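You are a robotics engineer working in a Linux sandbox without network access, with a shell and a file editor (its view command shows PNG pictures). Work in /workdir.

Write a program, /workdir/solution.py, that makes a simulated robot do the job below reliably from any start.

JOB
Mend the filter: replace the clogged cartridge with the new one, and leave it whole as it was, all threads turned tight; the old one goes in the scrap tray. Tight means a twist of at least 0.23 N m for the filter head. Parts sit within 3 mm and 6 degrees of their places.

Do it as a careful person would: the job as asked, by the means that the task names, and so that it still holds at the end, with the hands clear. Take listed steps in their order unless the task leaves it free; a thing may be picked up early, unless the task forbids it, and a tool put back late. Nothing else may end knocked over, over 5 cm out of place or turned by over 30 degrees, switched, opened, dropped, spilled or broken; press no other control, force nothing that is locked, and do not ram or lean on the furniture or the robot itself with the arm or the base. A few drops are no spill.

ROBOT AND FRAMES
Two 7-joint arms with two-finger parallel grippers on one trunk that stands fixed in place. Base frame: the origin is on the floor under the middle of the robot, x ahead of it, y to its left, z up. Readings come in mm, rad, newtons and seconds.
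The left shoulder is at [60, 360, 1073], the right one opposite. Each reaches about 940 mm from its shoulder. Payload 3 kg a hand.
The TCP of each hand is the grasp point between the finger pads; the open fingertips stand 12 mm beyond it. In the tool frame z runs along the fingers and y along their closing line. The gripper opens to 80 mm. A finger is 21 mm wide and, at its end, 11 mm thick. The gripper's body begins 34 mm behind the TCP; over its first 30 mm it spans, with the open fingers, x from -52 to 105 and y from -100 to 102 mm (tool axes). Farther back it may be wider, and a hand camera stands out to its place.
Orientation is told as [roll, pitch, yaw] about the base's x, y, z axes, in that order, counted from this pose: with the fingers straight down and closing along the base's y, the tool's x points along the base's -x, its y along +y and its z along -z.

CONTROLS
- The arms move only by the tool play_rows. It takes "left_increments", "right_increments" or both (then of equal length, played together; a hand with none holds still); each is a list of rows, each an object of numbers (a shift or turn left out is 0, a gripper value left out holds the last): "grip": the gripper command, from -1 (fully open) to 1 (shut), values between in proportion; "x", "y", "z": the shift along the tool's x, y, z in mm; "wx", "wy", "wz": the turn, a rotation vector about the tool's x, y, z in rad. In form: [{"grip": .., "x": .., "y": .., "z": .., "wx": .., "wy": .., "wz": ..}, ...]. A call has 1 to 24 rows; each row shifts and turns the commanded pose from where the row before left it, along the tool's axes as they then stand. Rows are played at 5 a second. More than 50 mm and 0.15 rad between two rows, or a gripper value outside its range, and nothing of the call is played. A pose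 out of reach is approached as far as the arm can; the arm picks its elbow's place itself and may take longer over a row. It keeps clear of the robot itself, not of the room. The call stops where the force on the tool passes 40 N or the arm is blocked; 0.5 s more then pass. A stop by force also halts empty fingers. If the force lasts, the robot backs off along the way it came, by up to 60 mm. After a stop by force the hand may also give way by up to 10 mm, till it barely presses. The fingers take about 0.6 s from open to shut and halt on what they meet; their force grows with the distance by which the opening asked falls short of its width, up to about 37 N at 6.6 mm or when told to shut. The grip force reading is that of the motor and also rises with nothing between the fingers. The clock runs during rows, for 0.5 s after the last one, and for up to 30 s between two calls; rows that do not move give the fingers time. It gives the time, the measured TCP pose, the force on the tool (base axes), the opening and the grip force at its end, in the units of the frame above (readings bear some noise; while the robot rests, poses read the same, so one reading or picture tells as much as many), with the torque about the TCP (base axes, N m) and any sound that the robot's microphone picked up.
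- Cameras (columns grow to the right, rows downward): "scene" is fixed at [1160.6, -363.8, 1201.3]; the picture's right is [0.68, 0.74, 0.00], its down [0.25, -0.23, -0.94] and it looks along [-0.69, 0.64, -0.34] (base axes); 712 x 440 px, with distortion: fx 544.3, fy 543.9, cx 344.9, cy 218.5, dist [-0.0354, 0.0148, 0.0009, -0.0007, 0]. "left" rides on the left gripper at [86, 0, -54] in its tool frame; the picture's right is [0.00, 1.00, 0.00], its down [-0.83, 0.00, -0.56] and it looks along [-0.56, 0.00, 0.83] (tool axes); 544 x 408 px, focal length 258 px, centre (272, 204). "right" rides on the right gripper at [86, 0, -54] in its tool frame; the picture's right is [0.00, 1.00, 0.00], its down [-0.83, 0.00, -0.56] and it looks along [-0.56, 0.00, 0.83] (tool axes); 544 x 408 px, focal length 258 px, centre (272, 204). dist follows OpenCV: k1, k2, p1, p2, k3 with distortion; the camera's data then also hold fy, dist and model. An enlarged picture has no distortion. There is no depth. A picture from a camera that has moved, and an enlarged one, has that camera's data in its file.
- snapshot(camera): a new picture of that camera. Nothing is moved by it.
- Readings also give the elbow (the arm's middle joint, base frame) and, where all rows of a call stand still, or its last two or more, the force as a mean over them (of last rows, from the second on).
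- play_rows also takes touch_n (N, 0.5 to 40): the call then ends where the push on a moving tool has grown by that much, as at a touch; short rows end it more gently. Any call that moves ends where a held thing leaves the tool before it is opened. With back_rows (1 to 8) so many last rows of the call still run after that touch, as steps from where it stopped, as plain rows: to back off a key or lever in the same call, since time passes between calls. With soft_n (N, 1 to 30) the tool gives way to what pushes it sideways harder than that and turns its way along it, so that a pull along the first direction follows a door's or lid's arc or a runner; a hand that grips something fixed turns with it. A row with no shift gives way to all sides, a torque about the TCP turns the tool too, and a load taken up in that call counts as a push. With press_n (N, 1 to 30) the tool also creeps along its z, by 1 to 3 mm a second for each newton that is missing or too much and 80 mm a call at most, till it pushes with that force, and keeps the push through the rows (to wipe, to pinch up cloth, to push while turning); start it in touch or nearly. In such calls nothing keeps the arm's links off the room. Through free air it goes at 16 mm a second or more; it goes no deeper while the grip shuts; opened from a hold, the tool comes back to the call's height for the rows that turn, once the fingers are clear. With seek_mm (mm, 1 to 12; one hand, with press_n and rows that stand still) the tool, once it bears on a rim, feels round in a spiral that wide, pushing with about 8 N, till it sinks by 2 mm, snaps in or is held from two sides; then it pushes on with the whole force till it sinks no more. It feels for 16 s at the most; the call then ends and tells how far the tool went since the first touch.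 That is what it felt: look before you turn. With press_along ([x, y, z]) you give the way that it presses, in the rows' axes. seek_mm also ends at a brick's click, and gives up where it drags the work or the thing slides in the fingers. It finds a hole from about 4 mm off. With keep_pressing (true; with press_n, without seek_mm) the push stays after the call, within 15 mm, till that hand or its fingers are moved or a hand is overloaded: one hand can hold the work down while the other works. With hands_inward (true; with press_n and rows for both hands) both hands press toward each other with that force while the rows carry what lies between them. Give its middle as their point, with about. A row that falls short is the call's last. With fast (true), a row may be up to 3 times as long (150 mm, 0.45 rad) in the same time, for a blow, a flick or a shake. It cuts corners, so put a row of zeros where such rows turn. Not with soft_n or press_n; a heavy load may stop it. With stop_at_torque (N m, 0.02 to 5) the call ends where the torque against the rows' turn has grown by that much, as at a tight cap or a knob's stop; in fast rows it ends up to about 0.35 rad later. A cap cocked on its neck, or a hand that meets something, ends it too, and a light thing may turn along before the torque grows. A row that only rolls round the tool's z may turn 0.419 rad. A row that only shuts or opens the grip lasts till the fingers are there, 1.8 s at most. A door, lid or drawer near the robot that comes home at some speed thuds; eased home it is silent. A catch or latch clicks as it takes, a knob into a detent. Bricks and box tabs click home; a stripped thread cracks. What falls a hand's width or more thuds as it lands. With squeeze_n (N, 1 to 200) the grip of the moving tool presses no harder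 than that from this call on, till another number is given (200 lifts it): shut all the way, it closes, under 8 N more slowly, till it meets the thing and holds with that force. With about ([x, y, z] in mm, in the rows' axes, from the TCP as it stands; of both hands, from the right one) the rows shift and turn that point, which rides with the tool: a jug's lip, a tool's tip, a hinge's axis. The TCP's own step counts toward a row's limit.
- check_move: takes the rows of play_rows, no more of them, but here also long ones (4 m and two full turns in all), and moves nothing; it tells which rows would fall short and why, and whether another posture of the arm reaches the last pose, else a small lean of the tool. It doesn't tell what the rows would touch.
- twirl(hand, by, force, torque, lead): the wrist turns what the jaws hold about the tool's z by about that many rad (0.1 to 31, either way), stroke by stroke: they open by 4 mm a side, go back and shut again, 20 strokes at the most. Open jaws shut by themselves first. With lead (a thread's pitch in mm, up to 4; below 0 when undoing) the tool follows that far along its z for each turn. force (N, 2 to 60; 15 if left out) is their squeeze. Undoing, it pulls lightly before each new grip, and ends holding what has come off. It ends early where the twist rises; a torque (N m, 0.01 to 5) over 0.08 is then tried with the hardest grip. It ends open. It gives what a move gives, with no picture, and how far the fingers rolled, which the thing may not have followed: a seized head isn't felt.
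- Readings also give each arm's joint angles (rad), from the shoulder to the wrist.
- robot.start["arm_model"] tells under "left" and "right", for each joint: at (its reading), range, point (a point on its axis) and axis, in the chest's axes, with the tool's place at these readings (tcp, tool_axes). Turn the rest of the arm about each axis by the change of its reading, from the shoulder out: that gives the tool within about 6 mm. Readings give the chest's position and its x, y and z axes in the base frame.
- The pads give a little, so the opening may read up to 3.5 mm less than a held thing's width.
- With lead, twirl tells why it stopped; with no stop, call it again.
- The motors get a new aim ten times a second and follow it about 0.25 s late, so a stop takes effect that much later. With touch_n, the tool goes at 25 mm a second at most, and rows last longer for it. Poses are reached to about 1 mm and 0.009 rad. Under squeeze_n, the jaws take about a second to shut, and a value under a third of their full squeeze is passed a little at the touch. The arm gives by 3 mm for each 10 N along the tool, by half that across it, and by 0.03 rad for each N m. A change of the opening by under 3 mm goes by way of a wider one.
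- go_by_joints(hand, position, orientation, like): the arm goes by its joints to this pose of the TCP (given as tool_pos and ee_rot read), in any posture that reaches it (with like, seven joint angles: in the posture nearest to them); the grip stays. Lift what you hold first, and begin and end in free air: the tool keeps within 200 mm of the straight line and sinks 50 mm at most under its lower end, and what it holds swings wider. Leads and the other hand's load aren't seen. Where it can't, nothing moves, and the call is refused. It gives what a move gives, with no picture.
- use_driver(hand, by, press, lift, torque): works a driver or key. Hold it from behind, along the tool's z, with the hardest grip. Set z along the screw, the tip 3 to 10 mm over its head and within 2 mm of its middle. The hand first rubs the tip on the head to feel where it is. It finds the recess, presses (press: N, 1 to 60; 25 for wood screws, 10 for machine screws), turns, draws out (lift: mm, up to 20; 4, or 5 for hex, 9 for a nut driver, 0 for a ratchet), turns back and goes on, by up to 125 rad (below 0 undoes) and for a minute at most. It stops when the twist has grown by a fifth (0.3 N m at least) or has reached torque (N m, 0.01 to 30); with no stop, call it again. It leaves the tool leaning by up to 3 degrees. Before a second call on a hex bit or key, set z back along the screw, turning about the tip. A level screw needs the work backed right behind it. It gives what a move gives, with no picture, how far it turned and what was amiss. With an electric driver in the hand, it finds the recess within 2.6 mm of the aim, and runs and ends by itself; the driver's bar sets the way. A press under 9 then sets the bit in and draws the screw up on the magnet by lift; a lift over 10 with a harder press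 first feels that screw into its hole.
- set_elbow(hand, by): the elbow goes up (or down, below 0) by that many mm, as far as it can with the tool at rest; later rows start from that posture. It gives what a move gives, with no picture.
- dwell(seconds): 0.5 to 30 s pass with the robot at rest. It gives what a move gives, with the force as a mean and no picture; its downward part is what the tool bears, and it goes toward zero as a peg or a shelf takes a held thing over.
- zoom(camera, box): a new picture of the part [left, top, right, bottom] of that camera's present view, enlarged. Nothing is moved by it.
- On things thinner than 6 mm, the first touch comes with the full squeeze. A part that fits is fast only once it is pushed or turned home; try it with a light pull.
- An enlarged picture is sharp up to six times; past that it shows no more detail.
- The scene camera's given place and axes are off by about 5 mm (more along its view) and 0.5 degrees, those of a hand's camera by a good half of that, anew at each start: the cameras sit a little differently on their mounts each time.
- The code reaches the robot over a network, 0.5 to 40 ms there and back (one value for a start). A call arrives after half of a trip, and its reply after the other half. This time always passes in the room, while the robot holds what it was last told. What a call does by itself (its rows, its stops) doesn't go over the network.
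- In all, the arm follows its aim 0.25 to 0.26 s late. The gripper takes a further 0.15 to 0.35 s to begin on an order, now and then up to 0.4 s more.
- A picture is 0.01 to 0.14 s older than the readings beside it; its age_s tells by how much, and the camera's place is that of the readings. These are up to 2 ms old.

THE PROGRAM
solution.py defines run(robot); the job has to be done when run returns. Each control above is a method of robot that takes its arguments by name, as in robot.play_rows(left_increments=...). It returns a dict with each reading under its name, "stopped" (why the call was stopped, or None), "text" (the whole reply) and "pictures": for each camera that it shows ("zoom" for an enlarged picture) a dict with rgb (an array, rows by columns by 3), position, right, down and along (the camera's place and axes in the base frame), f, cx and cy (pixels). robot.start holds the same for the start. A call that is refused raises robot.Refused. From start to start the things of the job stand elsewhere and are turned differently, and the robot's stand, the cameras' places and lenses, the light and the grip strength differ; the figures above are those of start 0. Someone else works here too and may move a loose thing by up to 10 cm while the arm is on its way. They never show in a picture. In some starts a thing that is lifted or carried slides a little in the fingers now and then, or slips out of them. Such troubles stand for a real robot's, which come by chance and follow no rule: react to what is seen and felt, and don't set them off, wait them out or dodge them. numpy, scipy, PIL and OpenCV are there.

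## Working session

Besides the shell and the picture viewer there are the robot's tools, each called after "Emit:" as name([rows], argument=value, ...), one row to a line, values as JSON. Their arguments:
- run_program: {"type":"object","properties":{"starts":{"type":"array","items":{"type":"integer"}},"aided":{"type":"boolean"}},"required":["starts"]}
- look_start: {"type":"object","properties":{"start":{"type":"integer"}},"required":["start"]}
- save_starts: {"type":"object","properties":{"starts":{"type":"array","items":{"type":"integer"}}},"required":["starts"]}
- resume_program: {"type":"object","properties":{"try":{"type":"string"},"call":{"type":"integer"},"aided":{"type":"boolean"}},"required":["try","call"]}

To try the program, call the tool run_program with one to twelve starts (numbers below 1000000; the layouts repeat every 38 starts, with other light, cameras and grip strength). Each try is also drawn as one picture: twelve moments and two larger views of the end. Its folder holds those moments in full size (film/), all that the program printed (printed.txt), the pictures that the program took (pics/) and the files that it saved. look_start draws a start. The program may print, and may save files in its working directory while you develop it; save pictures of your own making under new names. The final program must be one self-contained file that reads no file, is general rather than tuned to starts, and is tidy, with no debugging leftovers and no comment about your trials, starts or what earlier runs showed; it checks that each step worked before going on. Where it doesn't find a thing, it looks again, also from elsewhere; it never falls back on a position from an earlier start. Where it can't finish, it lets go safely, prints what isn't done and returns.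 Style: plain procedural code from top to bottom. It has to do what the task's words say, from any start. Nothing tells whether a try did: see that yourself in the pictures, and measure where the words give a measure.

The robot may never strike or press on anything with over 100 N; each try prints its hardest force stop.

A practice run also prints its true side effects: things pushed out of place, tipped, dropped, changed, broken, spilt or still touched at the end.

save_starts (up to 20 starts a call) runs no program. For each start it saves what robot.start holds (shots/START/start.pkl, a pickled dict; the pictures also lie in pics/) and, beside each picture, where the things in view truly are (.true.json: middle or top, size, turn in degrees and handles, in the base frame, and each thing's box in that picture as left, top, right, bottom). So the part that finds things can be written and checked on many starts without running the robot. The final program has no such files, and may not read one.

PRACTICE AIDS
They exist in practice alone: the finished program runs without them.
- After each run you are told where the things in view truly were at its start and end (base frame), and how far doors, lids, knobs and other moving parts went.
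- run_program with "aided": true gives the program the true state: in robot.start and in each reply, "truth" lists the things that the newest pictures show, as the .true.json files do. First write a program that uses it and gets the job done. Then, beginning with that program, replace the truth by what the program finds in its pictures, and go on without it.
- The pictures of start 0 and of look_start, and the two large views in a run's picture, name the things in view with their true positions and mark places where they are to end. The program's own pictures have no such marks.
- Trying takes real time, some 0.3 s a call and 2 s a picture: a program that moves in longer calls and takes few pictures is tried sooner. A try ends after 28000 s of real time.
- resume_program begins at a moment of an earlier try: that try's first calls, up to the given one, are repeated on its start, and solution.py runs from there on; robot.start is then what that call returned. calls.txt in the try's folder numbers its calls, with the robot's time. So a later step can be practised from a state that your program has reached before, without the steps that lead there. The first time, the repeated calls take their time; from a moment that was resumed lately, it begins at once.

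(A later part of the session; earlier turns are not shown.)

```bash
cd /workdir && for s in 172; do echo == $s; sed -n '45,140p' runs/049_start$s/out.txt | cut -c1-230; done
```

```text
== 172
 370.0   slide #30 new [581.2 159.3 932.4] err [-0.8  0.3 -0.6] tilt 0/0 True True [ 0.6  0.3 -0.1] [0.2 1.1 0.2] 
 370.0   locate #[30] bowl [582.  160.4 818.8] err [-1.   2.4 -0.2] tilt 0/0 [0.53] 
 379.4   release l [582.3 160.4 873.6] yaw -0.39 lean 0.01 w 41.0 ['new [582.3 160.4 834.7]']
 383.6   locate #[31] new [582.3 160.9 834.8] err [ 0.3  0.9 -0.2] tilt 0/0 [0.97] 
 383.6   locate #[31] bowl [581.1 161.2 818.8] err [-1.9  1.2 -0.2] tilt 0/0 [0.57] 
 383.6  shift head on_the_bowl
 390.9   locate #[32] head [681.8 131.  835.8] err [-0.2  1.  -0.2] dyaw -0.3 tilt 0/0 [0.77] 
 401.5   seize head l [681.9 130.8 838.4] yaw 0.32 lean 0.00 w 24.1 dz 0.3 
 401.5   route to [581.1 161.2 911.1] n 10 z [-56, 19, 47, 47] 
 408.1   slide #35 head [580.9 161.5 954.1] err [-0.1 -0.4  0.1] dyaw -0.3 tilt 0/0 True True [ 0.9  0.5 -0.9] [-0.3  0.2 -0.1] 
 408.1   locate #[35] bowl [580.6 160.3 818.8] err [-2.4  0.3 -0.2] tilt 0/0 [0.47] 
 413.5   release l [580.3 159.9 911. ] yaw 0.69 lean 0.00 w 24.1 ['head [580.3 159.9 908.7]']
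 417.7   locate #[36] head [580.4 161.3 908. ] err [-0.7  1.2 -1. ] dyaw -0.5 tilt 1/0 [0.8] 
 417.7  clamp head
 432.4   locate #[37] head [581.2 161.2 907.2] err [-0.1  0.9 -1.8] dyaw -0.3 tilt 1/0 [0.82] 
 441.7   locate #[39] head [581.2 162.5 907.3] err [-0.1  1.1 -1.6] dyaw -0.4 tilt 1/0 [0.81] 
 450.8  clamp l [578.1 161.6 823.9] yaw -0.01 lean 1.44 w 54.7 elbows 369 
 450.8  set_head_straight turned 65.1
 450.8   undo_thread 
 458.7    !! twist Slip('a part slipped out of the fingers')
 458.7  AT r [583.4 160.6 916.9] yaw -2.52 lean 0.01 w 24.0 #40 bowl [622.0, 168.0, 827.0] y168.0 t24 | new [580.0, 160.0, 835.0] y39.0 t0 | head [595.0, 164.0, 889.0] y-145.0 t24 | tray [652.0, 1.0, 792.0] y-167.0 t0 | old [653.0
 458.7  let_go 
 468.7  look_over 
 483.3   locate #[42] head NOT FOUND [0.0] 
 486.7   locate #[42, 43] head NOT FOUND [0.0, 0.31, 0.3, 0.18, 0.14, 0.27, 0.15, 0.14, 0.13, 0.14, 0.17, 0.08, 0.12, 0.39, 0.38, 0.4, 0.43, 0.36, 0.24, 0.35, 0.14, 0.2, 0.07, 0.15] [4s]
 508.8   locate #[44] head NOT FOUND [0.0] 
 512.2   locate #[44, 45] head NOT FOUND [0.0, 0.42, 0.34, 0.49, 0.43, 0.4, 0.5, 0.39, 0.4, 0.33, 0.47, 0.24, 0.28, 0.19, 0.1, 0.15, 0.19, 0.12, 0.16, 0.36, 0.34, 0.35, 0.31, 0.33, 0.33, 0.2, 0.17, 0.26] [15s]
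 543.8   locate #[46] head NOT FOUND [0.0] 
 550.5   locate #[46, 47] head NOT FOUND [0.0, 0.32, 0.22, 0.23, 0.27, 0.31, 0.24, 0.25, 0.24, 0.21, 0.2, 0.2, 0.16, 0.43, 0.56, 0.29, 0.41, 0.31, 0.57, 0.32, 0.43, 0.57, 0.27, 0.31, 0.22, 0.18, 0.2, 0.2] [7s]
 576.0   locate #[48] head NOT FOUND [0.0] 
 579.4   locate #[48, 49] head [579.5  39.3 792. ] err [-2.7 -6.1 -2.6] dyaw -6.4 tilt 131/90 <<<< [0.0, 0.27, 0.27, 0.26, 0.27, 0.23, 0.21, 0.24, 0.3, 0.19, 0.3, 0.24, 0.21, 0.47, 0.61, 0.32, 0.55, 0.47, 0.64, 0.35, 0.35, 0.33, 0
 599.2   locate #[50] tray [656.9 -11.7 792.3] err [-1.1  2.3  0.3] dyaw 0.1 tilt 0/0 [0.84] 
 601.4   locate #[51] new NOT FOUND [0.0] 
 604.8   locate #[51, 52] new NOT FOUND [0.0] 
 609.5   locate #[53] new NOT FOUND [0.0] 
 616.3   locate #[53, 54] new NOT FOUND [0.0] 
 623.6   locate #[55] new NOT FOUND [0.0] 
 627.2   locate #[55, 56] new NOT FOUND [0.0, 0.36, 0.21, 0.12, 0.13, 0.11, 0.16, 0.13, 0.13, 0.09, 0.21, 0.08, 0.21, 0.11, 0.15] [3s]
 639.3   locate #[57] new NOT FOUND [0.0] 
 642.9   locate #[57, 58] new NOT FOUND [0.0, 0.43, 0.84, 0.0, 0.34, 0.14, 0.13, 0.08, 0.16, 0.03, 0.03, 0.09, 0.11, 0.08, 0.06, 0.08, 0.09] [4s]
 656.4   locate #[59] new NOT FOUND [0.0] 
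 659.8   locate #[59, 60] new NOT FOUND [0.0, 0.18, 0.16, 0.17, 0.16, 0.18, 0.16, 0.14, 0.14, 0.32, 0.18, 0.17, 0.18, 0.04] [4s]
 669.3   locate #[61] new NOT FOUND [0.0] 
 673.0   locate #[61, 62] new NOT FOUND [0.0, 0.51, 0.42, 0.61, 0.44, 0.88, 0.0, 0.22, 0.23, 0.26, 0.23, 0.27, 0.13, 0.35, 0.12, 0.38, 0.33, 0.18, 0.1] [4s]
 686.9   locate #[63] new NOT FOUND [0.0] 
 690.4   locate #[63, 64] new NOT FOUND [0.0, 0.43, 0.0, 0.85, 0.29, 0.06, 0.21, 0.15, 0.05, 0.05, 0.12, 0.13, 0.09, 0.12, 0.1, 0.06, 0.09] [5s]
 690.4   !! look_over Lost('the new cartridge is nowhere to be seen')
 690.4  let_go 
 701.2  look_over 
 707.8   locate #[65] head [583.3  45.  791.7] err [-1.6  1.6 -2.9] dyaw 5.0 tilt 131/90 [0.55] 
 714.3   locate #[66] tray [656.9 -13.5 792.3] err [-1.1  0.5  0.3] dyaw -0.1 tilt 0/0 [0.79] 
 720.3   locate #[67] new NOT FOUND [0.0] 
 723.7   locate #[67, 68] new NOT FOUND [0.0] 
 728.4   locate #[69] new NOT FOUND [0.0] 
 735.1   locate #[69, 70] new NOT FOUND [0.0] 
 742.9   locate #[71] new NOT FOUND [0.0] 
 746.5   locate #[71, 72] new NOT FOUND [0.0, 0.34, 0.24, 0.12, 0.13, 0.16, 0.21, 0.06, 0.12, 0.08, 0.09, 0.13, 0.13, 0.21, 0.16] [3s]
 757.4   locate #[73] new NOT FOUND [0.0] 
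 761.0   locate #[73, 74] new NOT FOUND [0.0, 0.39, 0.38, 0.13, 0.14, 0.13, 0.16, 0.2, 0.04, 0.08, 0.1, 0.09, 0.09, 0.12, 0.07] [3s]
 772.5   locate #[75] new NOT FOUND [0.0] 
 776.0   locate #[75, 76] new NOT FOUND [0.0, 0.18, 0.15, 0.17, 0.16, 0.16, 0.15, 0.13, 0.16, 0.14, 0.31, 0.31, 0.17, 0.02] [3s]
 784.9   locate #[77] new NOT FOUND [0.0] 
 788.6   locate #[77, 78] new NOT FOUND [0.0, 0.46, 0.38, 0.58, 0.24, 0.23, 0.21, 0.15, 0.28, 0.17, 0.16, 0.16, 0.37, 0.09, 0.34, 0.14, 0.16] [4s]
 788.6   !! look_over Lost('the new cartridge is nowhere to be seen')
 788.6  let_go 
 799.6  look_over 
 803.2   locate #[79] head [582.9  44.8 791.7] err [-1.9  1.3 -2.9] dyaw 4.7 tilt 131/90 [0.53] 
 809.7   locate #[80] tray [657.  -13.3 792.3] err [-1.   0.7  0.3] dyaw -0.1 tilt 0/0 [0.8] 
 815.7   locate #[81] new NOT FOUND [0.0] 
 819.1   locate #[81, 82] new NOT FOUND [0.0] 
 823.6   locate #[83] new NOT FOUND [0.0] 
 830.3   locate #[83, 84] new NOT FOUND [0.0] 
 837.8   locate #[85] new NOT FOUND [0.0] 
 841.4   locate #[85, 86] new NOT FOUND [0.0, 0.35, 0.16, 0.12, 0.12, 0.11, 0.21, 0.15, 0.2, 0.08, 0.11, 0.17, 0.21, 0.16, 0.2] [3s]
 853.1   locate #[87] new NOT FOUND [0.0] 
 856.8   locate #[87, 88] new NOT FOUND [0.0, 0.39, 0.41, 0.81, 0.0, 0.13, 0.13, 0.08, 0.09, 0.08, 0.14, 0.08, 0.1, 0.07, 0.12, 0.1, 0.08] [4s]
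 870.6   locate #[89] new NOT FOUND [0.0] 
 874.1   locate #[89, 90] new NOT FOUND [0.0, 0.2, 0.13, 0.18, 0.16, 0.1, 0.15, 0.13, 0.1, 0.14, 0.19, 0.31, 0.18, 0.15] [4s]
 883.5   locate #[91] new NOT FOUND [0.0] 
 887.1   locate #[91, 92] new NOT FOUND [0.0, 0.44, 0.37, 0.57, 0.38, 0.21, 0.17, 0.26, 0.24, 0.18, 0.11, 0.17, 0.28, 0.39, 0.13, 0.35, 0.29] [4s]
 887.1   !! look_over Lost('the new cartridge is nowhere to be seen')
 887.1  let_go 
 899.3  look_over 
 902.9   locate #[93] head [583.1  45.6 791.8] err [-2.1  2.3 -2.8] dyaw 6.1 tilt 131/90 <<<< [0.59] 
 909.4   locate #[94] tray [656.7 -13.5 792.3] err [-1.3  0.5  0.3] dyaw -0.1 tilt 0/0 [0.81] 
 915.4   locate #[95] new NOT FOUND [0.0] 
 918.8   locate #[95, 96] new NOT FOUND [0.0] 
 923.0   locate #[97] new NOT FOUND [0.0] 
 929.7   locate #[97, 98] new NOT FOUND [0.0] 
 939.0   locate #[99] new NOT FOUND [0.0] 
 942.6   locate #[99, 100] new NOT FOUND [0.0, 0.38, 0.24, 0.12, 0.13, 0.16, 0.23, 0.08, 0.22, 0.06, 0.08, 0.11, 0.22, 0.21, 0.1] [4s]
 955.4   locate #[101] new NOT FOUND [0.0] 
 959.0   locate #[101, 102] new NOT FOUND [0.0, 0.38, 0.33, 0.13, 0.13, 0.18, 0.19, 0.09, 0.12, 0.07, 0.09, 0.15, 0.14, 0.08, 0.18] [4s]
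 972.8   locate #[103] new NOT FOUND [0.0] 
 976.3   locate #[103, 104] new NOT FOUND [0.0, 0.18, 0.14, 0.18, 0.14, 0.2, 0.13, 0.15, 0.13, 0.15, 0.17, 0.34, 0.17, 0.14] [3s]
 984.4   locate #[105] new NOT FOUND [0.0] 
```

```bash
cd /workdir && for s in 226 184 196 164; do echo == $s; grep -E "set_head|tighten|undo|!!|AT |clamp|regrip|seek" runs/049_start$s/out.txt | cut -c1-200 | sed -n '10,200p'; done
```

```text
== 226
 271.2  undo_thread r [578.8 191.6 928.9] yaw -2.47 lean 0.01 w 24.0 turned 69 
 338.9   !! shift Slip('a part slipped out of the fingers')
 338.9  AT r [580.8 192.5 941.7] yaw 0.78 lean 0.01 w 0.0 #25 bowl [582.0, 194.0, 819.0] y-31.0 t0 | new [655.0, 223.0, 830.0] y-78.0 t0 | head [753.0, -53.0, 814.0] y-30.0 t0 | tray [632.0, 36.0, 792
 489.3  clamp head
 525.5  clamp l [578.5 193.5 823.7] yaw -0.01 lean 1.43 w 54.9 elbows 384 
 525.5  set_head_straight turned 168.9
 525.5   undo_thread 
 528.6   undo_thread r [580.9 193.2 926.3] yaw 2.43 lean 0.00 w 23.9 turned 169 
 546.3   regrip wrist 1.24 yaw -2.80 q7 -2.309 
 546.3   undo_thread 
 562.5    regrip wrist -1.89 yaw 0.35 q7 0.721 
 572.1   undo_thread r [582.8 193.1 929.7] yaw -2.47 lean 0.00 w 23.9 turned -112 
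 593.5   !! seize Trouble("the filter head isn't felt where it was seen")
 593.5  AT r [582.2 192.5 911.6] yaw -2.80 lean 0.01 w 39.8 #50 bowl [586.0, 194.0, 820.0] y158.0 t1 | new [585.0, 193.0, 836.0] y159.0 t1 | head [584.0, 194.0, 887.0] y20.0 t1 | tray [632.0, 36.0, 79
 621.0  clamp head
 664.1  clamp l [583.  194.2 824.2] yaw -0.00 lean 1.43 w 54.4 elbows 385 
 664.1  set_head_straight turned 49.3
 664.1   undo_thread 
 667.3   undo_thread r [586.7 194.  926.5] yaw -2.80 lean 0.00 w 23.7 turned 49 
 671.7  set_head_straight off 3.0 r [586.7 194.1 912.3] yaw 2.56 lean 0.00 w 23.7 wrist 0.32 turned -3.7 
 671.7  tighten_thread turned -3.7 z 910.0
 689.0   seek r [587.  191.2 910.9] yaw 2.59 lean 0.00 w 23.7 turned -1.9
 709.2   regrip wrist 1.55 yaw -2.50 q7 -2.693 
 732.2   regrip wrist 1.55 yaw -2.49 q7 -2.717 
 754.1   regrip wrist 1.55 yaw -2.49 q7 -2.723 
 778.1   regrip wrist 1.54 yaw -2.50 q7 -2.712 
 802.3   regrip wrist 1.54 yaw -2.51 q7 -2.71 
 822.6   regrip wrist 1.54 yaw -2.50 q7 -2.716 
 848.6  tighten_thread True elbows 366 torque 0.79 z 901.4 turned -21.7 
 848.6  set_head_straight turned -21.7
 848.6   undo_thread 
 862.7    regrip wrist -1.59 yaw 0.65 q7 0.272 
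 882.8    regrip wrist -1.57 yaw 0.67 q7 0.25 
 900.7    regrip wrist -1.58 yaw 0.66 q7 0.253 
 918.6    regrip wrist -1.56 yaw 0.68 q7 0.237 
 937.4    regrip wrist -1.58 yaw 0.67 q7 0.253 
 958.1    regrip wrist -1.57 yaw 0.67 q7 0.225 
 967.3   undo_thread r [586.3 194.2 929.4] yaw -2.47 lean 0.00 w 24.1 turned 68 
 972.4  set_head_straight off 3.0 r [585.7 194.6 916.7] yaw 2.56 lean 0.00 w 24.1 wrist 0.32 turned -3.5 
 972.4  tighten_thread turned -3.5 z 914.4
 976.3   seek r [584.6 193.5 911.2] yaw 2.56 lean 0.00 w 24.1 turned -3.4
 993.8   regrip wrist 1.54 yaw -2.50 q7 -2.716 
1017.3   regrip wrist 1.54 yaw -2.51 q7 -2.717 
1039.2   regrip wrist 1.54 yaw -2.50 q7 -2.728 
1059.8   regrip wrist 1.54 yaw -2.50 q7 -2.704 
1083.8   regrip wrist 1.53 yaw -2.51 q7 -2.709 
1107.8   regrip wrist 1.55 yaw -2.49 q7 -2.712 
1128.1  tighten_thread True elbows 369 torque 0.44 z 901.5 turned -4.2 
== 184
 266.9  undo_thread r [630.8 169.4 928.8] yaw -2.53 lean 0.01 w 23.9 turned 129 
 450.0  clamp head
 490.5  clamp l [626.8 170.8 823. ] yaw -0.00 lean 1.43 w 54.7 elbows 349 
 490.5  set_head_straight turned 166.2
 490.5   undo_thread 
 500.8   undo_thread r [629.1 169.  928.6] yaw -2.53 lean 0.01 w 23.7 turned -51 
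 517.1   !! seize Trouble("the filter head isn't felt where it was seen")
 517.1  AT r [628.6 170.9 912. ] yaw 0.94 lean 0.00 w 39.8 #41 bowl [629.0, 171.0, 819.0] y-92.0 t0 | new [629.0, 171.0, 835.0] y-100.0 t0 | head [629.0, 171.0, 887.0] y-126.0 t0 | tray [661.0, -5.0, 
 546.7  clamp head
 585.9  clamp l [626.4 171.  824.4] yaw 0.00 lean 1.43 w 54.4 elbows 341 
 585.9  set_head_straight turned -32.4
 585.9   undo_thread 
 596.7   undo_thread r [628.4 170.6 929.1] yaw -2.52 lean 0.01 w 23.5 turned 129 
 603.1  set_head_straight off 3.0 r [628.9 171.2 921.9] yaw 1.44 lean 0.01 w 23.2 wrist -0.75 turned -3.6 
 603.1  tighten_thread turned -3.6 z 919.6
 620.2   seek r [626.9 171.8 922.5] yaw 1.46 lean 0.01 w 22.9 turned -2.1
 633.7   !! seize Trouble("the filter head isn't felt where it was seen")
 633.7  AT r [628.2 169.7 913.2] yaw -2.56 lean 0.00 w 39.6 #49 bowl [629.0, 171.0, 819.0] y-91.0 t0 | new [629.0, 171.0, 835.0] y-100.0 t0 | head [629.0, 171.0, 886.0] y-147.0 t0 | tray [661.0, -5.0,
 665.4  clamp head
 703.5  clamp l [625.8 170.9 823.8] yaw -0.01 lean 1.43 w 54.6 elbows 378 
 703.5  set_head_straight turned -52.0
 703.5   undo_thread 
 716.9    regrip wrist -1.59 yaw 0.59 q7 0.218 
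 726.0   undo_thread r [628.8 171.5 928.7] yaw -2.53 lean 0.00 w 23.9 turned 129 
 732.8  set_head_straight off 3.0 r [629.  171.3 913.9] yaw 1.44 lean 0.00 w 23.9 wrist -0.74 turned -3.3 
 732.8  tighten_thread turned -3.3 z 911.6
 739.3   seek r [626.4 166.6 911.2] yaw 1.44 lean 0.02 w 23.9 turned -3.2
 752.4   regrip wrist 1.54 yaw -2.56 q7 -2.773 
 776.8   regrip wrist 1.54 yaw -2.56 q7 -2.775 
 801.3   regrip wrist 1.54 yaw -2.56 q7 -2.786 
 825.8   regrip wrist 1.54 yaw -2.56 q7 -2.789 
 848.0   regrip wrist 1.53 yaw -2.57 q7 -2.77 
 870.2   regrip wrist 1.54 yaw -2.56 q7 -2.773 
 887.3  tighten_thread True elbows 342 torque 0.39 z 901.3 turned -10.2 
 887.3  set_head_straight turned -10.2
 887.3   undo_thread 
 902.0    regrip wrist -1.57 yaw 0.61 q7 0.182 
 921.0    regrip wrist -1.57 yaw 0.61 q7 0.182 
 940.0    regrip wrist -1.58 yaw 0.61 q7 0.187 
 959.2    regrip wrist -1.57 yaw 0.61 q7 0.182 
 978.8    regrip wrist -1.57 yaw 0.61 q7 0.182 
 999.7    regrip wrist -1.57 yaw 0.61 q7 0.185 
1008.8   undo_thread r [628.5 169.4 929.3] yaw -2.53 lean 0.00 w 23.6 turned 129 
1016.1  set_head_straight off 3.0 r [628.5 169.8 912.1] yaw 1.44 lean 0.00 w 23.6 wrist -0.74 turned -3.1 
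1016.1  tighten_thread turned -3.1 z 909.8
1033.2   seek r [628.1 167.9 911.6] yaw 1.37 lean 0.01 w 23.6 turned -7.4
1050.0   regrip wrist 1.54 yaw -2.56 q7 -2.78 
1070.5   regrip wrist 1.53 yaw -2.57 q7 -2.773 
1094.1   regrip wrist 1.54 yaw -2.56 q7 -2.777 
1115.1   regrip wrist 1.54 yaw -2.56 q7 -2.777 
1137.2   regrip wrist 1.54 yaw -2.56 q7 -2.78 
1158.1   regrip wrist 1.54 yaw -2.56 q7 -2.773 
1178.7  tighten_thread True elbows 344 torque 0.41 z 901.1 turned -1.1 
== 196
 251.8  undo_thread r [579.5 191.4 930.2] yaw -2.47 lean 0.01 w 24.1 turned 171 
 431.0  clamp head
 472.6  clamp l [579.6 190.8 824.2] yaw 0.01 lean 1.43 w 54.6 elbows 398 
 472.6  set_head_straight turned 168.1
 472.6   undo_thread 
 486.0    regrip wrist -1.61 yaw 0.63 q7 0.318 
 495.1   undo_thread r [581.  190.  928.9] yaw -2.47 lean 0.00 w 24.0 turned -9 
 499.1  set_head_straight off 3.0 r [581.5 190.6 911. ] yaw -2.36 lean 0.00 w 24.0 wrist 1.68 turned -3.3 
 499.1  tighten_thread turned -3.3 z 908.7
 516.2   seek r [582.4 188.4 910.8] yaw -2.43 lean 0.01 w 24.0 turned -7.4
 537.6   regrip wrist 1.54 yaw -2.50 q7 -2.697 
 561.2   regrip wrist 1.54 yaw -2.50 q7 -2.843 
 574.5   !! twist Trouble('stopped in row 2 (right hand): the arm was blocked (arm near the other arm); the commanded pose is now the measured one')
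 574.5  AT r [581.  190.  907.1] yaw 0.78 lean 0.00 w 23.8 #42 bowl [581.0, 191.0, 819.0] y-133.0 t0 | new [580.0, 190.0, 835.0] y106.0 t0 | head [581.0, 191.0, 883.0] y45.0 t0 | tray [643.0, 61.0, 79
 600.5  clamp head
 634.0  clamp l [577.5 189.8 823.7] yaw 0.00 lean 1.44 w 54.5 elbows 356 
 634.0  set_head_straight turned 176.7
 634.0   undo_thread 
 650.6    regrip wrist -1.58 yaw 0.66 q7 0.374 
 669.7    regrip wrist -1.58 yaw 0.66 q7 0.367 
 687.6    regrip wrist -1.57 yaw 0.67 q7 0.349 
 696.7   undo_thread r [580.7 189.6 928.9] yaw -2.47 lean 0.00 w 24.0 turned 170 
 704.8  set_head_straight off 3.0 r [580.9 188.9 911. ] yaw 0.77 lean 0.00 w 24.0 wrist -1.47 turned -3.5 
 704.8  tighten_thread turned -3.5 z 908.7
 722.1   seek r [580.  185.2 911. ] yaw 0.71 lean 0.01 w 24.0 turned -7.2
 734.0   regrip wrist 1.61 yaw -2.44 q7 -2.663 
 756.7   regrip wrist 1.55 yaw -2.49 q7 -2.632 
 778.1   regrip wrist 1.54 yaw -2.50 q7 -2.649 
 801.6   regrip wrist 1.54 yaw -2.50 q7 -2.665 
 824.7   regrip wrist 1.54 yaw -2.50 q7 -2.693 
 847.9   regrip wrist 1.54 yaw -2.50 q7 -2.7 
 871.6  tighten_thread True elbows 345 torque 0.36 z 900.8 turned -3.8 
== 164
 255.9  undo_thread r [580.9 179.7 928.1] yaw -2.48 lean 0.00 w 23.9 turned 130 
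 416.8  clamp head
 452.0  clamp l [581.7 178.6 823.6] yaw 0.00 lean 1.44 w 55.2 elbows 390 
 452.0  set_head_straight turned 65.9
 452.0   undo_thread 
 460.1   undo_thread r [586.  178.8 928.2] yaw -2.49 lean 0.00 w 24.1 turned 130 
 466.8  set_head_straight off 1.2 r [585.2 178.3 912.3] yaw 1.48 lean 0.00 w 24.1 wrist -0.75 turned -3.0 
 466.8  tighten_thread turned -3.0 z 910.0
 484.3   seek r [586.1 174.6 911.2] yaw 1.50 lean 0.01 w 24.1 turned -1.9
 499.0   regrip wrist 1.54 yaw -2.52 q7 -2.63 
 522.5   regrip wrist 1.54 yaw -2.52 q7 -2.653 
 546.7   regrip wrist 1.54 yaw -2.52 q7 -2.667 
 568.6   regrip wrist 1.53 yaw -2.52 q7 -2.688 
 590.4   regrip wrist 1.53 yaw -2.52 q7 -2.704 
 611.9   regrip wrist 1.53 yaw -2.52 q7 -2.7 
 631.4  tighten_thread True elbows 353 torque 0.34 z 901.2 turned -11.5 
 631.4  set_head_straight turned -11.5
 631.4   undo_thread 
 648.0    regrip wrist -1.58 yaw 0.65 q7 0.243 
 667.0    regrip wrist -1.57 yaw 0.65 q7 0.225 
 682.5    regrip wrist -1.56 yaw 0.67 q7 0.206 
 699.4    regrip wrist -1.57 yaw 0.66 q7 0.234 
 719.2    regrip wrist -1.57 yaw 0.66 q7 0.358 
 738.6    regrip wrist -1.57 yaw 0.65 q7 0.356 
 747.7   undo_thread r [583.9 177.6 928.6] yaw -2.49 lean 0.01 w 23.8 turned 130 
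 755.1  set_head_straight off 1.2 r [584.3 177.1 911.4] yaw 1.47 lean 0.00 w 23.8 wrist -0.76 turned -3.4 
 755.1  tighten_thread turned -3.4 z 909.1
 772.3   seek r [586.  176.1 911.1] yaw 1.52 lean 0.00 w 23.8 turned -0.3
 789.3   regrip wrist 1.55 yaw -2.51 q7 -2.625 
 811.3   regrip wrist 1.55 yaw -2.51 q7 -2.653 
 834.0   regrip wrist 1.55 yaw -2.51 q7 -2.665 
 856.6   regrip wrist 1.54 yaw -2.51 q7 -2.62 
 878.4   regrip wrist 1.54 yaw -2.51 q7 -2.648 
 899.2   regrip wrist 1.55 yaw -2.51 q7 -2.665 
 923.4  tighten_thread True elbows 375 torque 0.35 z 901.2 turned -2.7 
```

```bash
cd /workdir && f() { awk -v a=$2 -v b=$3 '$1>=a && $1<=b' runs/049_start$1/verbose.txt | sed -E 's/ e\[[^]]*\] q7 [-0-9.]+//g' | cut -c1-330; }; echo 172; f 172 440 470; echo 226; f 226 524 596
```

```text
172
441.7 left 1 {'grip': 1.0}  | l [578.1, 161.5, 823.9] -0.043 F[-0.07, 0.03, 0.01] M[0.0, -0.03, -0.02] w54.7 | r [581.3, 161.7, 975.7] 0.688 F[0.07, 0.04, -0.12] M[0.01, 0.01, 0.01] w80.0 
443.0 right 1 {}  | l [578.1, 161.5, 823.9] -0.043 F[-0.3, 0.24, -0.07] M[-0.01, -0.01, 0.0] w54.7 | r [581.3, 161.7, 975.7] 0.688 F[0.16, 0.18, -0.06] M[0.01, -0.01, 0.0] w40.1 
444.3 right 4 {'x': 0.18, 'y': -0.25, 'z': 26.05}  | l [578.1, 161.5, 823.9] -0.043 F[0.14, 0.02, 0.34] M[-0.01, 0.0, 0.01] w54.7 | r [580.7, 161.1, 949.9] 0.687 F[-0.15, 0.01, -0.29] M[0.0, 0.0, -0.01] w40.1 
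446.6 right 9 {'x': -0.7, 'z': 30.25} {'touch_n': 6} | l [578.1, 161.5, 823.9] -0.043 F[-0.57, 0.15, 0.09] M[0.02, 0.02, -0.01] w54.7 | r [581.0, 161.5, 920.1] 0.696 F[0.08, 0.03, 0.28] M[0.0, 0.01, 0.01] w40.1 
447.7 right 3 {'x': -0.18, 'y': -0.15, 'z': 0.45, 'wz': 0.01}  | l [578.1, 161.5, 823.9] -0.043 F[-0.05, -0.1, 0.2] M[0.02, 0.01, 0.01] w54.7 | r [581.0, 161.7, 919.1] 0.688 F[-0.23, -0.08, -0.08] M[0.01, 0.02, -0.01] w40.1 
449.7 right 12 {'x': -0.1, 'y': -0.28, 'z': 18.45} {'touch_n': 4} | l [578.1, 161.5, 823.9] -0.045 F[0.8, -0.2, -0.4] M[0.03, 0.0, -0.02] w54.7 | r [580.7, 161.6, 910.6] 0.688 F[-1.2, 0.5, -0.1] M[0.0, -0.01, 0.0] w40.0 stopped in row 7 (right hand): the force on the tool changed by as much as was asked; the 
450.8 right 1 {'grip': 1.0}  | l [578.1, 161.6, 823.9] -0.042 F[0.04, 0.2, 0.1] M[0.0, 0.0, 0.02] w54.7 | r [580.9, 161.4, 910.6] 0.688 F[0.2, -0.34, 0.21] M[-0.01, -0.02, 0.0] w24.0 
452.3 right 13 {'y': 0.06, 'z': -15.0} {'touch_n': 7} | l [578.3, 161.7, 823.9] -0.04 F[-0.4, 0.3, 0.4] M[0.01, 0.02, 0.04] w54.7 | r [581.5, 161.9, 910.7] 0.688 F[0.0, -0.5, -0.8] M[0.01, -0.01, -0.07] w24.0 stopped in row 5 (right hand): the force on the tool changed by as much as was asked; the 
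453.4 right 3 {'x': 0.78, 'y': -0.01, 'z': 0.1}  | l [578.1, 161.4, 824.0] -0.049 F[-0.62, -0.06, 0.02] M[-0.02, 0.03, -0.04] w54.7 | r [581.1, 161.5, 910.8] 0.688 F[0.44, 0.11, -0.08] M[0.01, 0.01, 0.03] w24.0 
458.7 right 24 {'z': -1.46, 'wz': -3.06}  | l [575.8, 161.9, 822.3] -0.042 F[-6.93, 3.76, -6.09] M[0.0, 0.03, 0.02] w0.0 | r [583.4, 160.6, 916.9] -2.524 F[5.77, -2.5, 6.27] M[0.07, -0.01, 0.03] w24.0 stopped in row 24 (left hand): the held thing left the tool; the commanded pose is now the
459.8 right 1 {'grip': -0.05}  | l [575.6, 162.3, 822.1] -0.045 F[0.12, 0.07, 0.16] M[0.0, -0.03, -0.01] w0.0 | r [584.9, 160.1, 918.4] -2.526 F[-0.32, 0.1, -0.26] M[-0.01, 0.01, -0.01] w42.0 
461.6 right 6 {'x': 0.51, 'y': 0.45, 'z': -56.4}  | l [575.5, 162.3, 822.0] -0.045 F[-0.52, -0.12, -0.37] M[-0.01, -0.02, 0.01] w0.0 | r [584.6, 160.9, 974.0] -2.526 F[-0.32, -0.06, 0.25] M[0.04, -0.02, 0.01] w41.8 
462.6 right 1 {'grip': -1.0}  | l [575.5, 162.3, 822.0] -0.045 F[-0.48, -0.07, -0.67] M[0.01, -0.01, -0.02] w0.0 | r [584.6, 160.9, 974.0] -2.526 F[-0.34, 0.06, -0.11] M[0.0, -0.02, 0.02] w79.9 
464.0 left 1 {'grip': -1.0}  | l [575.8, 162.4, 822.4] -0.049 F[-0.24, 0.2, -0.51] M[0.02, 0.0, 0.0] w79.9 | r [584.6, 160.8, 974.0] -2.526 F[-0.08, 0.0, 0.01] M[0.02, 0.02, 0.0] w79.9 
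465.9 left 7 {'x': 10.0, 'y': -0.39, 'z': -70.15}  | l [505.3, 162.7, 821.9] -0.049 F[-0.13, -0.15, -0.02] M[0.01, 0.04, 0.0] w79.9 | r [584.6, 160.9, 974.0] -2.526 F[0.0, -0.19, -0.08] M[0.01, 0.01, -0.01] w79.9 
467.2 left 4 {'x': -28.0, 'y': -0.24, 'z': -29.61}  | l [479.9, 162.1, 853.2] -0.049 F[-0.41, 0.08, 0.43] M[0.01, -0.03, 0.0] w79.9 | r [584.5, 160.9, 974.0] -2.526 F[0.11, -0.09, 0.26] M[0.03, -0.01, -0.01] w79.9 
468.7 left 5 {'x': -36.59, 'y': -82.16, 'z': -75.56, 'wz': -0.01}  | l [410.4, 79.8, 900.6] 0.037 F[-0.25, -0.09, 0.57] M[-0.02, 0.0, -0.02] w79.9 | r [584.1, 160.4, 973.7] -2.526 F[0.2, 0.09, 0.16] M[0.01, 0.02, 0.0] w79.9 
226
524.3 right 12 {'x': 0.29, 'y': -0.42, 'z': 19.5} {'touch_n': 4} | l [578.8, 193.8, 823.5] 0.007 F[-0.1, -0.4, -0.1] M[0.03, 0.0, -0.03] w54.9 | r [580.9, 193.2, 910.9] 2.428 F[-0.8, 0.6, 0.4] M[-0.02, 0.01, -0.03] w39.7 stopped in row 7 (right hand): the force on the tool changed by as much as was asked; the 
525.5 right 1 {'grip': 1.0}  | l [578.5, 193.5, 823.7] -0.003 F[-0.58, -1.03, 0.48] M[0.05, 0.02, -0.01] w54.9 | r [581.1, 193.4, 911.2] 2.428 F[0.84, 0.62, 0.38] M[0.02, -0.05, 0.04] w23.9 
528.6 right 13 {'z': -15.0} {'touch_n': 7} | l [578.9, 193.9, 823.7] 0.005 F[-0.2, 0.3, 0.59] M[0.01, 0.07, -0.03] w54.9 | r [580.9, 193.2, 926.3] 2.428 F[-0.15, 0.19, -1.03] M[-0.01, 0.02, -0.02] w23.9 
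532.5 right 17 {'wz': 2.08}  | l [578.8, 193.9, 823.7] 0.009 F[-0.37, 0.06, 0.5] M[-0.05, 0.08, -0.03] w54.9 | r [581.3, 193.2, 926.3] 0.349 F[0.15, 0.0, -1.15] M[0.0, 0.0, -0.02] w23.9 
534.7 right 15 {'z': 25.0} {'touch_n': 4} | l [578.9, 194.0, 823.7] 0.012 F[0.0, 0.2, 0.9] M[0.0, 0.06, 0.01] w54.9 | r [580.9, 192.9, 916.1] 0.341 F[0.7, -0.1, 0.7] M[0.01, -0.05, 0.0] w23.9 stopped in row 8 (right hand): the force on the tool changed by as much as was asked; the 
535.9 right 1 {}  | l [578.6, 194.0, 823.7] 0.009 F[-0.46, 0.47, 0.43] M[-0.04, 0.02, 0.02] w54.9 | r [580.8, 192.9, 916.1] 0.341 F[-0.26, 0.07, 0.35] M[-0.03, 0.02, 0.02] w39.8 
537.4 right 5 {'x': -0.03, 'z': -32.0}  | l [578.9, 193.9, 823.6] 0.009 F[-0.18, 0.33, 0.24] M[-0.04, 0.04, -0.02] w54.9 | r [580.8, 192.9, 948.2] 0.341 F[-0.06, -0.09, 0.21] M[0.02, 0.0, -0.01] w39.8 
539.9 right 10 {'wz': -3.14}  | l [578.8, 194.0, 823.7] 0.009 F[-0.43, 0.14, 0.52] M[0.0, 0.05, 0.0] w54.9 | r [581.5, 192.0, 947.1] -2.796 F[0.25, -0.38, 0.53] M[-0.01, 0.04, -0.01] w39.8 
541.2 right 4 {'x': 1.25, 'y': -1.45, 'z': 21.0}  | l [578.8, 194.0, 823.7] 0.009 F[-0.49, -0.02, 0.44] M[-0.03, 0.07, 0.03] w54.9 | r [581.4, 194.4, 925.7] -2.798 F[-0.11, -0.48, 0.04] M[-0.02, -0.04, 0.0] w39.8 
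542.4 right 3 {'x': 0.57, 'y': 0.84, 'z': -0.4}  | l [578.9, 194.0, 823.6] 0.009 F[-0.05, -0.02, 0.23] M[-0.01, 0.03, 0.03] w54.9 | r [582.2, 193.5, 926.0] -2.807 F[-0.08, 0.02, 0.07] M[-0.01, 0.0, 0.01] w39.8 
545.1 right 12 {'x': 0.1, 'y': -0.28, 'z': 18.9, 'wz': -0.01} {'touch_n': 4} | l [578.9, 194.0, 823.6] 0.01 F[0.6, 0.0, -0.2] M[-0.01, 0.07, 0.01] w54.9 | r [582.4, 195.3, 910.8] -2.798 F[-0.1, 0.2, 0.9] M[0.01, -0.01, 0.01] w39.8 stopped in row 11 (right hand): the force on the tool changed by as much as was asked; the
546.3 right 1 {'grip': 1.0}  | l [578.8, 194.4, 823.7] 0.024 F[-0.16, 1.48, 0.25] M[-0.11, 0.04, 0.02] w54.9 | r [582.8, 194.7, 910.9] -2.797 F[0.17, -1.64, 0.64] M[-0.08, -0.04, 0.01] w23.9 
547.8 right 13 {'x': -0.1, 'y': 0.06, 'z': -15.0} {'touch_n': 7} | l [578.4, 193.6, 823.7] 0.002 F[-0.7, -2.4, -3.8] M[0.12, 0.05, -0.04] w54.9 | r [581.8, 196.2, 915.9] -2.797 F[0.0, 1.3, 5.6] M[-0.12, -0.01, -0.01] w23.9 stopped in row 5 (right hand): the force on the tool changed by as much as was asked; the 
549.2 right 4 {'x': 0.45, 'y': 1.74, 'z': 5.0}  | l [578.6, 193.6, 823.7] -0.011 F[0.05, -2.48, -5.55] M[0.19, 0.14, -0.04] w54.9 | r [582.0, 196.1, 915.8] -2.797 F[-2.27, 1.89, 13.57] M[-0.24, 0.04, -0.07] w23.9 
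550.3 right 1 {}  | l [579.0, 194.3, 823.8] 0.019 F[0.31, -1.61, -5.38] M[0.06, 0.16, 0.04] w54.9 | r [582.7, 194.9, 911.0] -2.798 F[-1.31, 1.25, 9.09] M[-0.04, -0.04, 0.0] w40.0 
551.8 right 5 {'x': -0.14, 'z': -32.0}  | l [578.8, 194.1, 824.0] 0.033 F[0.1, 0.07, -2.97] M[-0.03, 0.02, -0.02] w54.9 | r [584.5, 193.0, 940.5] -2.798 F[0.09, -0.11, 0.0] M[-0.03, 0.01, -0.02] w39.9 
554.3 right 10 {'wz': 3.14}  | l [578.8, 194.1, 824.0] 0.035 F[0.33, 0.22, -3.13] M[-0.01, -0.02, 0.02] w54.9 | r [583.4, 193.2, 938.8] 0.341 F[-0.1, 0.2, 0.3] M[0.01, 0.0, 0.02] w39.9 
555.5 right 3 {'x': 0.82, 'y': 0.96, 'z': 13.02}  | l [578.8, 194.1, 824.0] 0.035 F[-0.1, -0.52, -2.8] M[0.0, 0.03, -0.03] w54.9 | r [582.6, 194.7, 926.6] 0.351 F[0.3, 0.05, -0.37] M[0.0, 0.03, 0.0] w39.9 
556.6 right 3 {'x': 0.67, 'y': -0.71, 'z': 0.82, 'wz': 0.01}  | l [578.8, 194.1, 824.0] 0.035 F[-0.16, -0.04, -2.92] M[0.03, -0.01, 0.02] w54.9 | r [581.5, 194.2, 925.5] 0.342 F[0.03, -0.24, 0.12] M[0.01, -0.04, 0.01] w39.9 
557.7 right 3 {'x': -0.54, 'y': -0.62, 'z': -0.28}  | l [578.8, 194.1, 824.0] 0.035 F[0.08, -0.09, -2.6] M[0.02, 0.03, -0.01] w54.9 | r [582.3, 193.1, 925.4] 0.342 F[-0.29, -0.33, 0.05] M[-0.01, 0.0, 0.01] w39.9 
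558.9 right 3 {'x': -0.16, 'y': 0.69, 'z': -0.38}  | l [578.8, 194.1, 824.0] 0.035 F[0.15, -0.03, -3.13] M[0.0, 0.02, -0.04] w54.9 | r [582.2, 193.3, 926.5] 0.342 F[-0.1, 0.21, -0.03] M[-0.03, 0.0, 0.0] w39.9 
561.4 right 12 {'x': -0.18, 'y': 0.46, 'z': 19.72} {'touch_n': 4} | l [579.1, 194.2, 823.7] 0.025 F[-0.1, 0.7, -0.3] M[0.06, 0.01, 0.0] w54.9 | r [582.6, 194.0, 910.8] 0.351 F[-0.5, -0.2, 0.2] M[-0.03, -0.02, 0.0] w39.9 stopped in row 10 (right hand): the force on the tool changed by as much as was asked; the
562.5 right 1 {'grip': 1.0}  | l [579.0, 194.2, 823.7] 0.019 F[0.49, -0.05, 0.25] M[0.09, -0.02, -0.02] w54.9 | r [582.6, 194.0, 910.8] 0.351 F[0.13, 0.2, 0.48] M[-0.01, -0.01, 0.0] w23.9 
568.9 right 27 {'z': -1.65, 'wz': -3.46}  | l [578.1, 194.2, 823.3] 0.028 F[-1.14, -2.12, 0.21] M[0.13, -0.06, 1.18] w54.6 | r [582.7, 194.2, 912.9] -2.504 F[0.79, 2.17, -2.23] M[0.0, -0.07, -1.22] w25.6 
572.1 right 13 {'x': 0.03, 'y': 0.07, 'z': -15.0} {'touch_n': 7} | l [578.4, 194.1, 823.3] 0.016 F[-0.39, -0.04, 0.06] M[0.01, 0.02, -0.05] w54.3 | r [582.8, 193.1, 929.7] -2.468 F[-0.08, -0.02, -1.36] M[-0.03, -0.02, 0.02] w23.9 
578.6 right 27 {'wz': 3.47}  | l [578.5, 194.1, 823.3] 0.016 F[-0.19, 0.17, -0.42] M[-0.02, 0.01, 0.0] w54.3 | r [582.4, 194.1, 929.1] 0.346 F[0.27, 0.17, -1.12] M[0.0, 0.0, -0.01] w23.9 
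580.7 right 15 {'x': -0.1, 'y': 0.12, 'z': 25.0} {'touch_n': 4} | l [578.9, 194.2, 823.2] 0.01 F[-0.1, -0.1, 0.5] M[0.04, 0.09, 0.0] w54.3 | r [583.4, 193.7, 918.9] 0.346 F[0.5, -0.5, 0.7] M[0.0, -0.03, -0.01] w23.9 stopped in row 8 (right hand): the force on the tool changed by as much as was asked; the 
581.8 right 1 {}  | l [578.9, 194.2, 823.2] 0.01 F[0.47, 0.31, 0.06] M[0.01, 0.03, 0.0] w54.3 | r [583.4, 193.7, 918.9] 0.346 F[0.06, 0.06, -0.07] M[-0.01, 0.01, 0.0] w39.8 
583.4 right 5 {'x': 0.06, 'y': -0.08, 'z': -32.0}  | l [578.8, 194.2, 823.2] 0.012 F[0.14, 0.19, -0.15] M[0.04, 0.08, 0.0] w54.3 | r [583.1, 193.9, 952.1] 0.346 F[-0.06, -0.33, -0.05] M[-0.03, -0.01, 0.04] w39.8 
585.9 right 10 {'wz': -3.14}  | l [578.7, 194.2, 823.2] 0.012 F[-0.43, 0.09, 0.12] M[0.02, 0.07, -0.04] w54.3 | r [582.1, 194.6, 951.3] -2.803 F[-0.27, -0.14, 0.28] M[0.0, -0.01, -0.02] w39.8 
587.2 right 4 {'x': -0.09, 'y': 0.74, 'z': 22.4, 'wz': -0.01}  | l [578.7, 194.2, 823.1] 0.012 F[-0.25, 0.21, 0.34] M[0.03, 0.12, 0.01] w54.3 | r [583.7, 194.2, 930.7] -2.796 F[-0.1, 0.18, -0.27] M[-0.02, -0.02, -0.04] w39.8 
588.3 right 3 {'x': -1.53, 'y': -0.13, 'z': 1.8}  | l [578.7, 194.2, 823.1] 0.012 F[-0.28, 0.14, 0.27] M[-0.03, 0.11, 0.01] w54.3 | r [582.3, 193.4, 927.9] -2.796 F[0.04, -0.36, -0.52] M[-0.01, 0.01, 0.02] w39.8 
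589.5 right 3 {'x': 0.06, 'y': -0.41, 'z': -1.0}  | l [578.7, 194.1, 823.1] 0.009 F[-0.39, 0.3, 0.11] M[0.02, 0.07, 0.02] w54.3 | r [581.4, 194.4, 929.2] -2.796 F[0.02, -0.32, 0.21] M[0.03, 0.0, -0.01] w39.8 
590.6 right 3 {'x': 0.57, 'y': 0.84, 'z': 0.3}  | l [578.7, 194.1, 823.1] 0.012 F[-0.02, 0.31, 0.05] M[0.04, 0.1, -0.04] w54.3 | r [581.9, 193.6, 929.4] -2.796 F[-0.16, 0.0, -0.06] M[-0.04, -0.03, 0.0] w39.8 
593.5 right 12 {'x': 0.39, 'y': -0.12, 'z': 19.49} {'touch_n': 4} | l [578.8, 194.2, 823.1] 0.007 F[0.32, -0.02, 0.13] M[0.02, 0.15, 0.03] w54.3 | r [582.2, 192.5, 911.6] -2.796 F[0.07, -0.72, 3.91] M[-0.04, -0.09, 0.0] w39.8 
594.9 right 1 {'grip': -0.44}  | l [578.7, 194.2, 823.1] 0.012 F[-0.07, 0.05, 0.25] M[0.0, 0.09, -0.03] w54.3 | r [581.3, 192.0, 909.6] -2.796 F[-0.14, 0.01, 1.17] M[0.02, -0.01, 0.02] w57.9 
```

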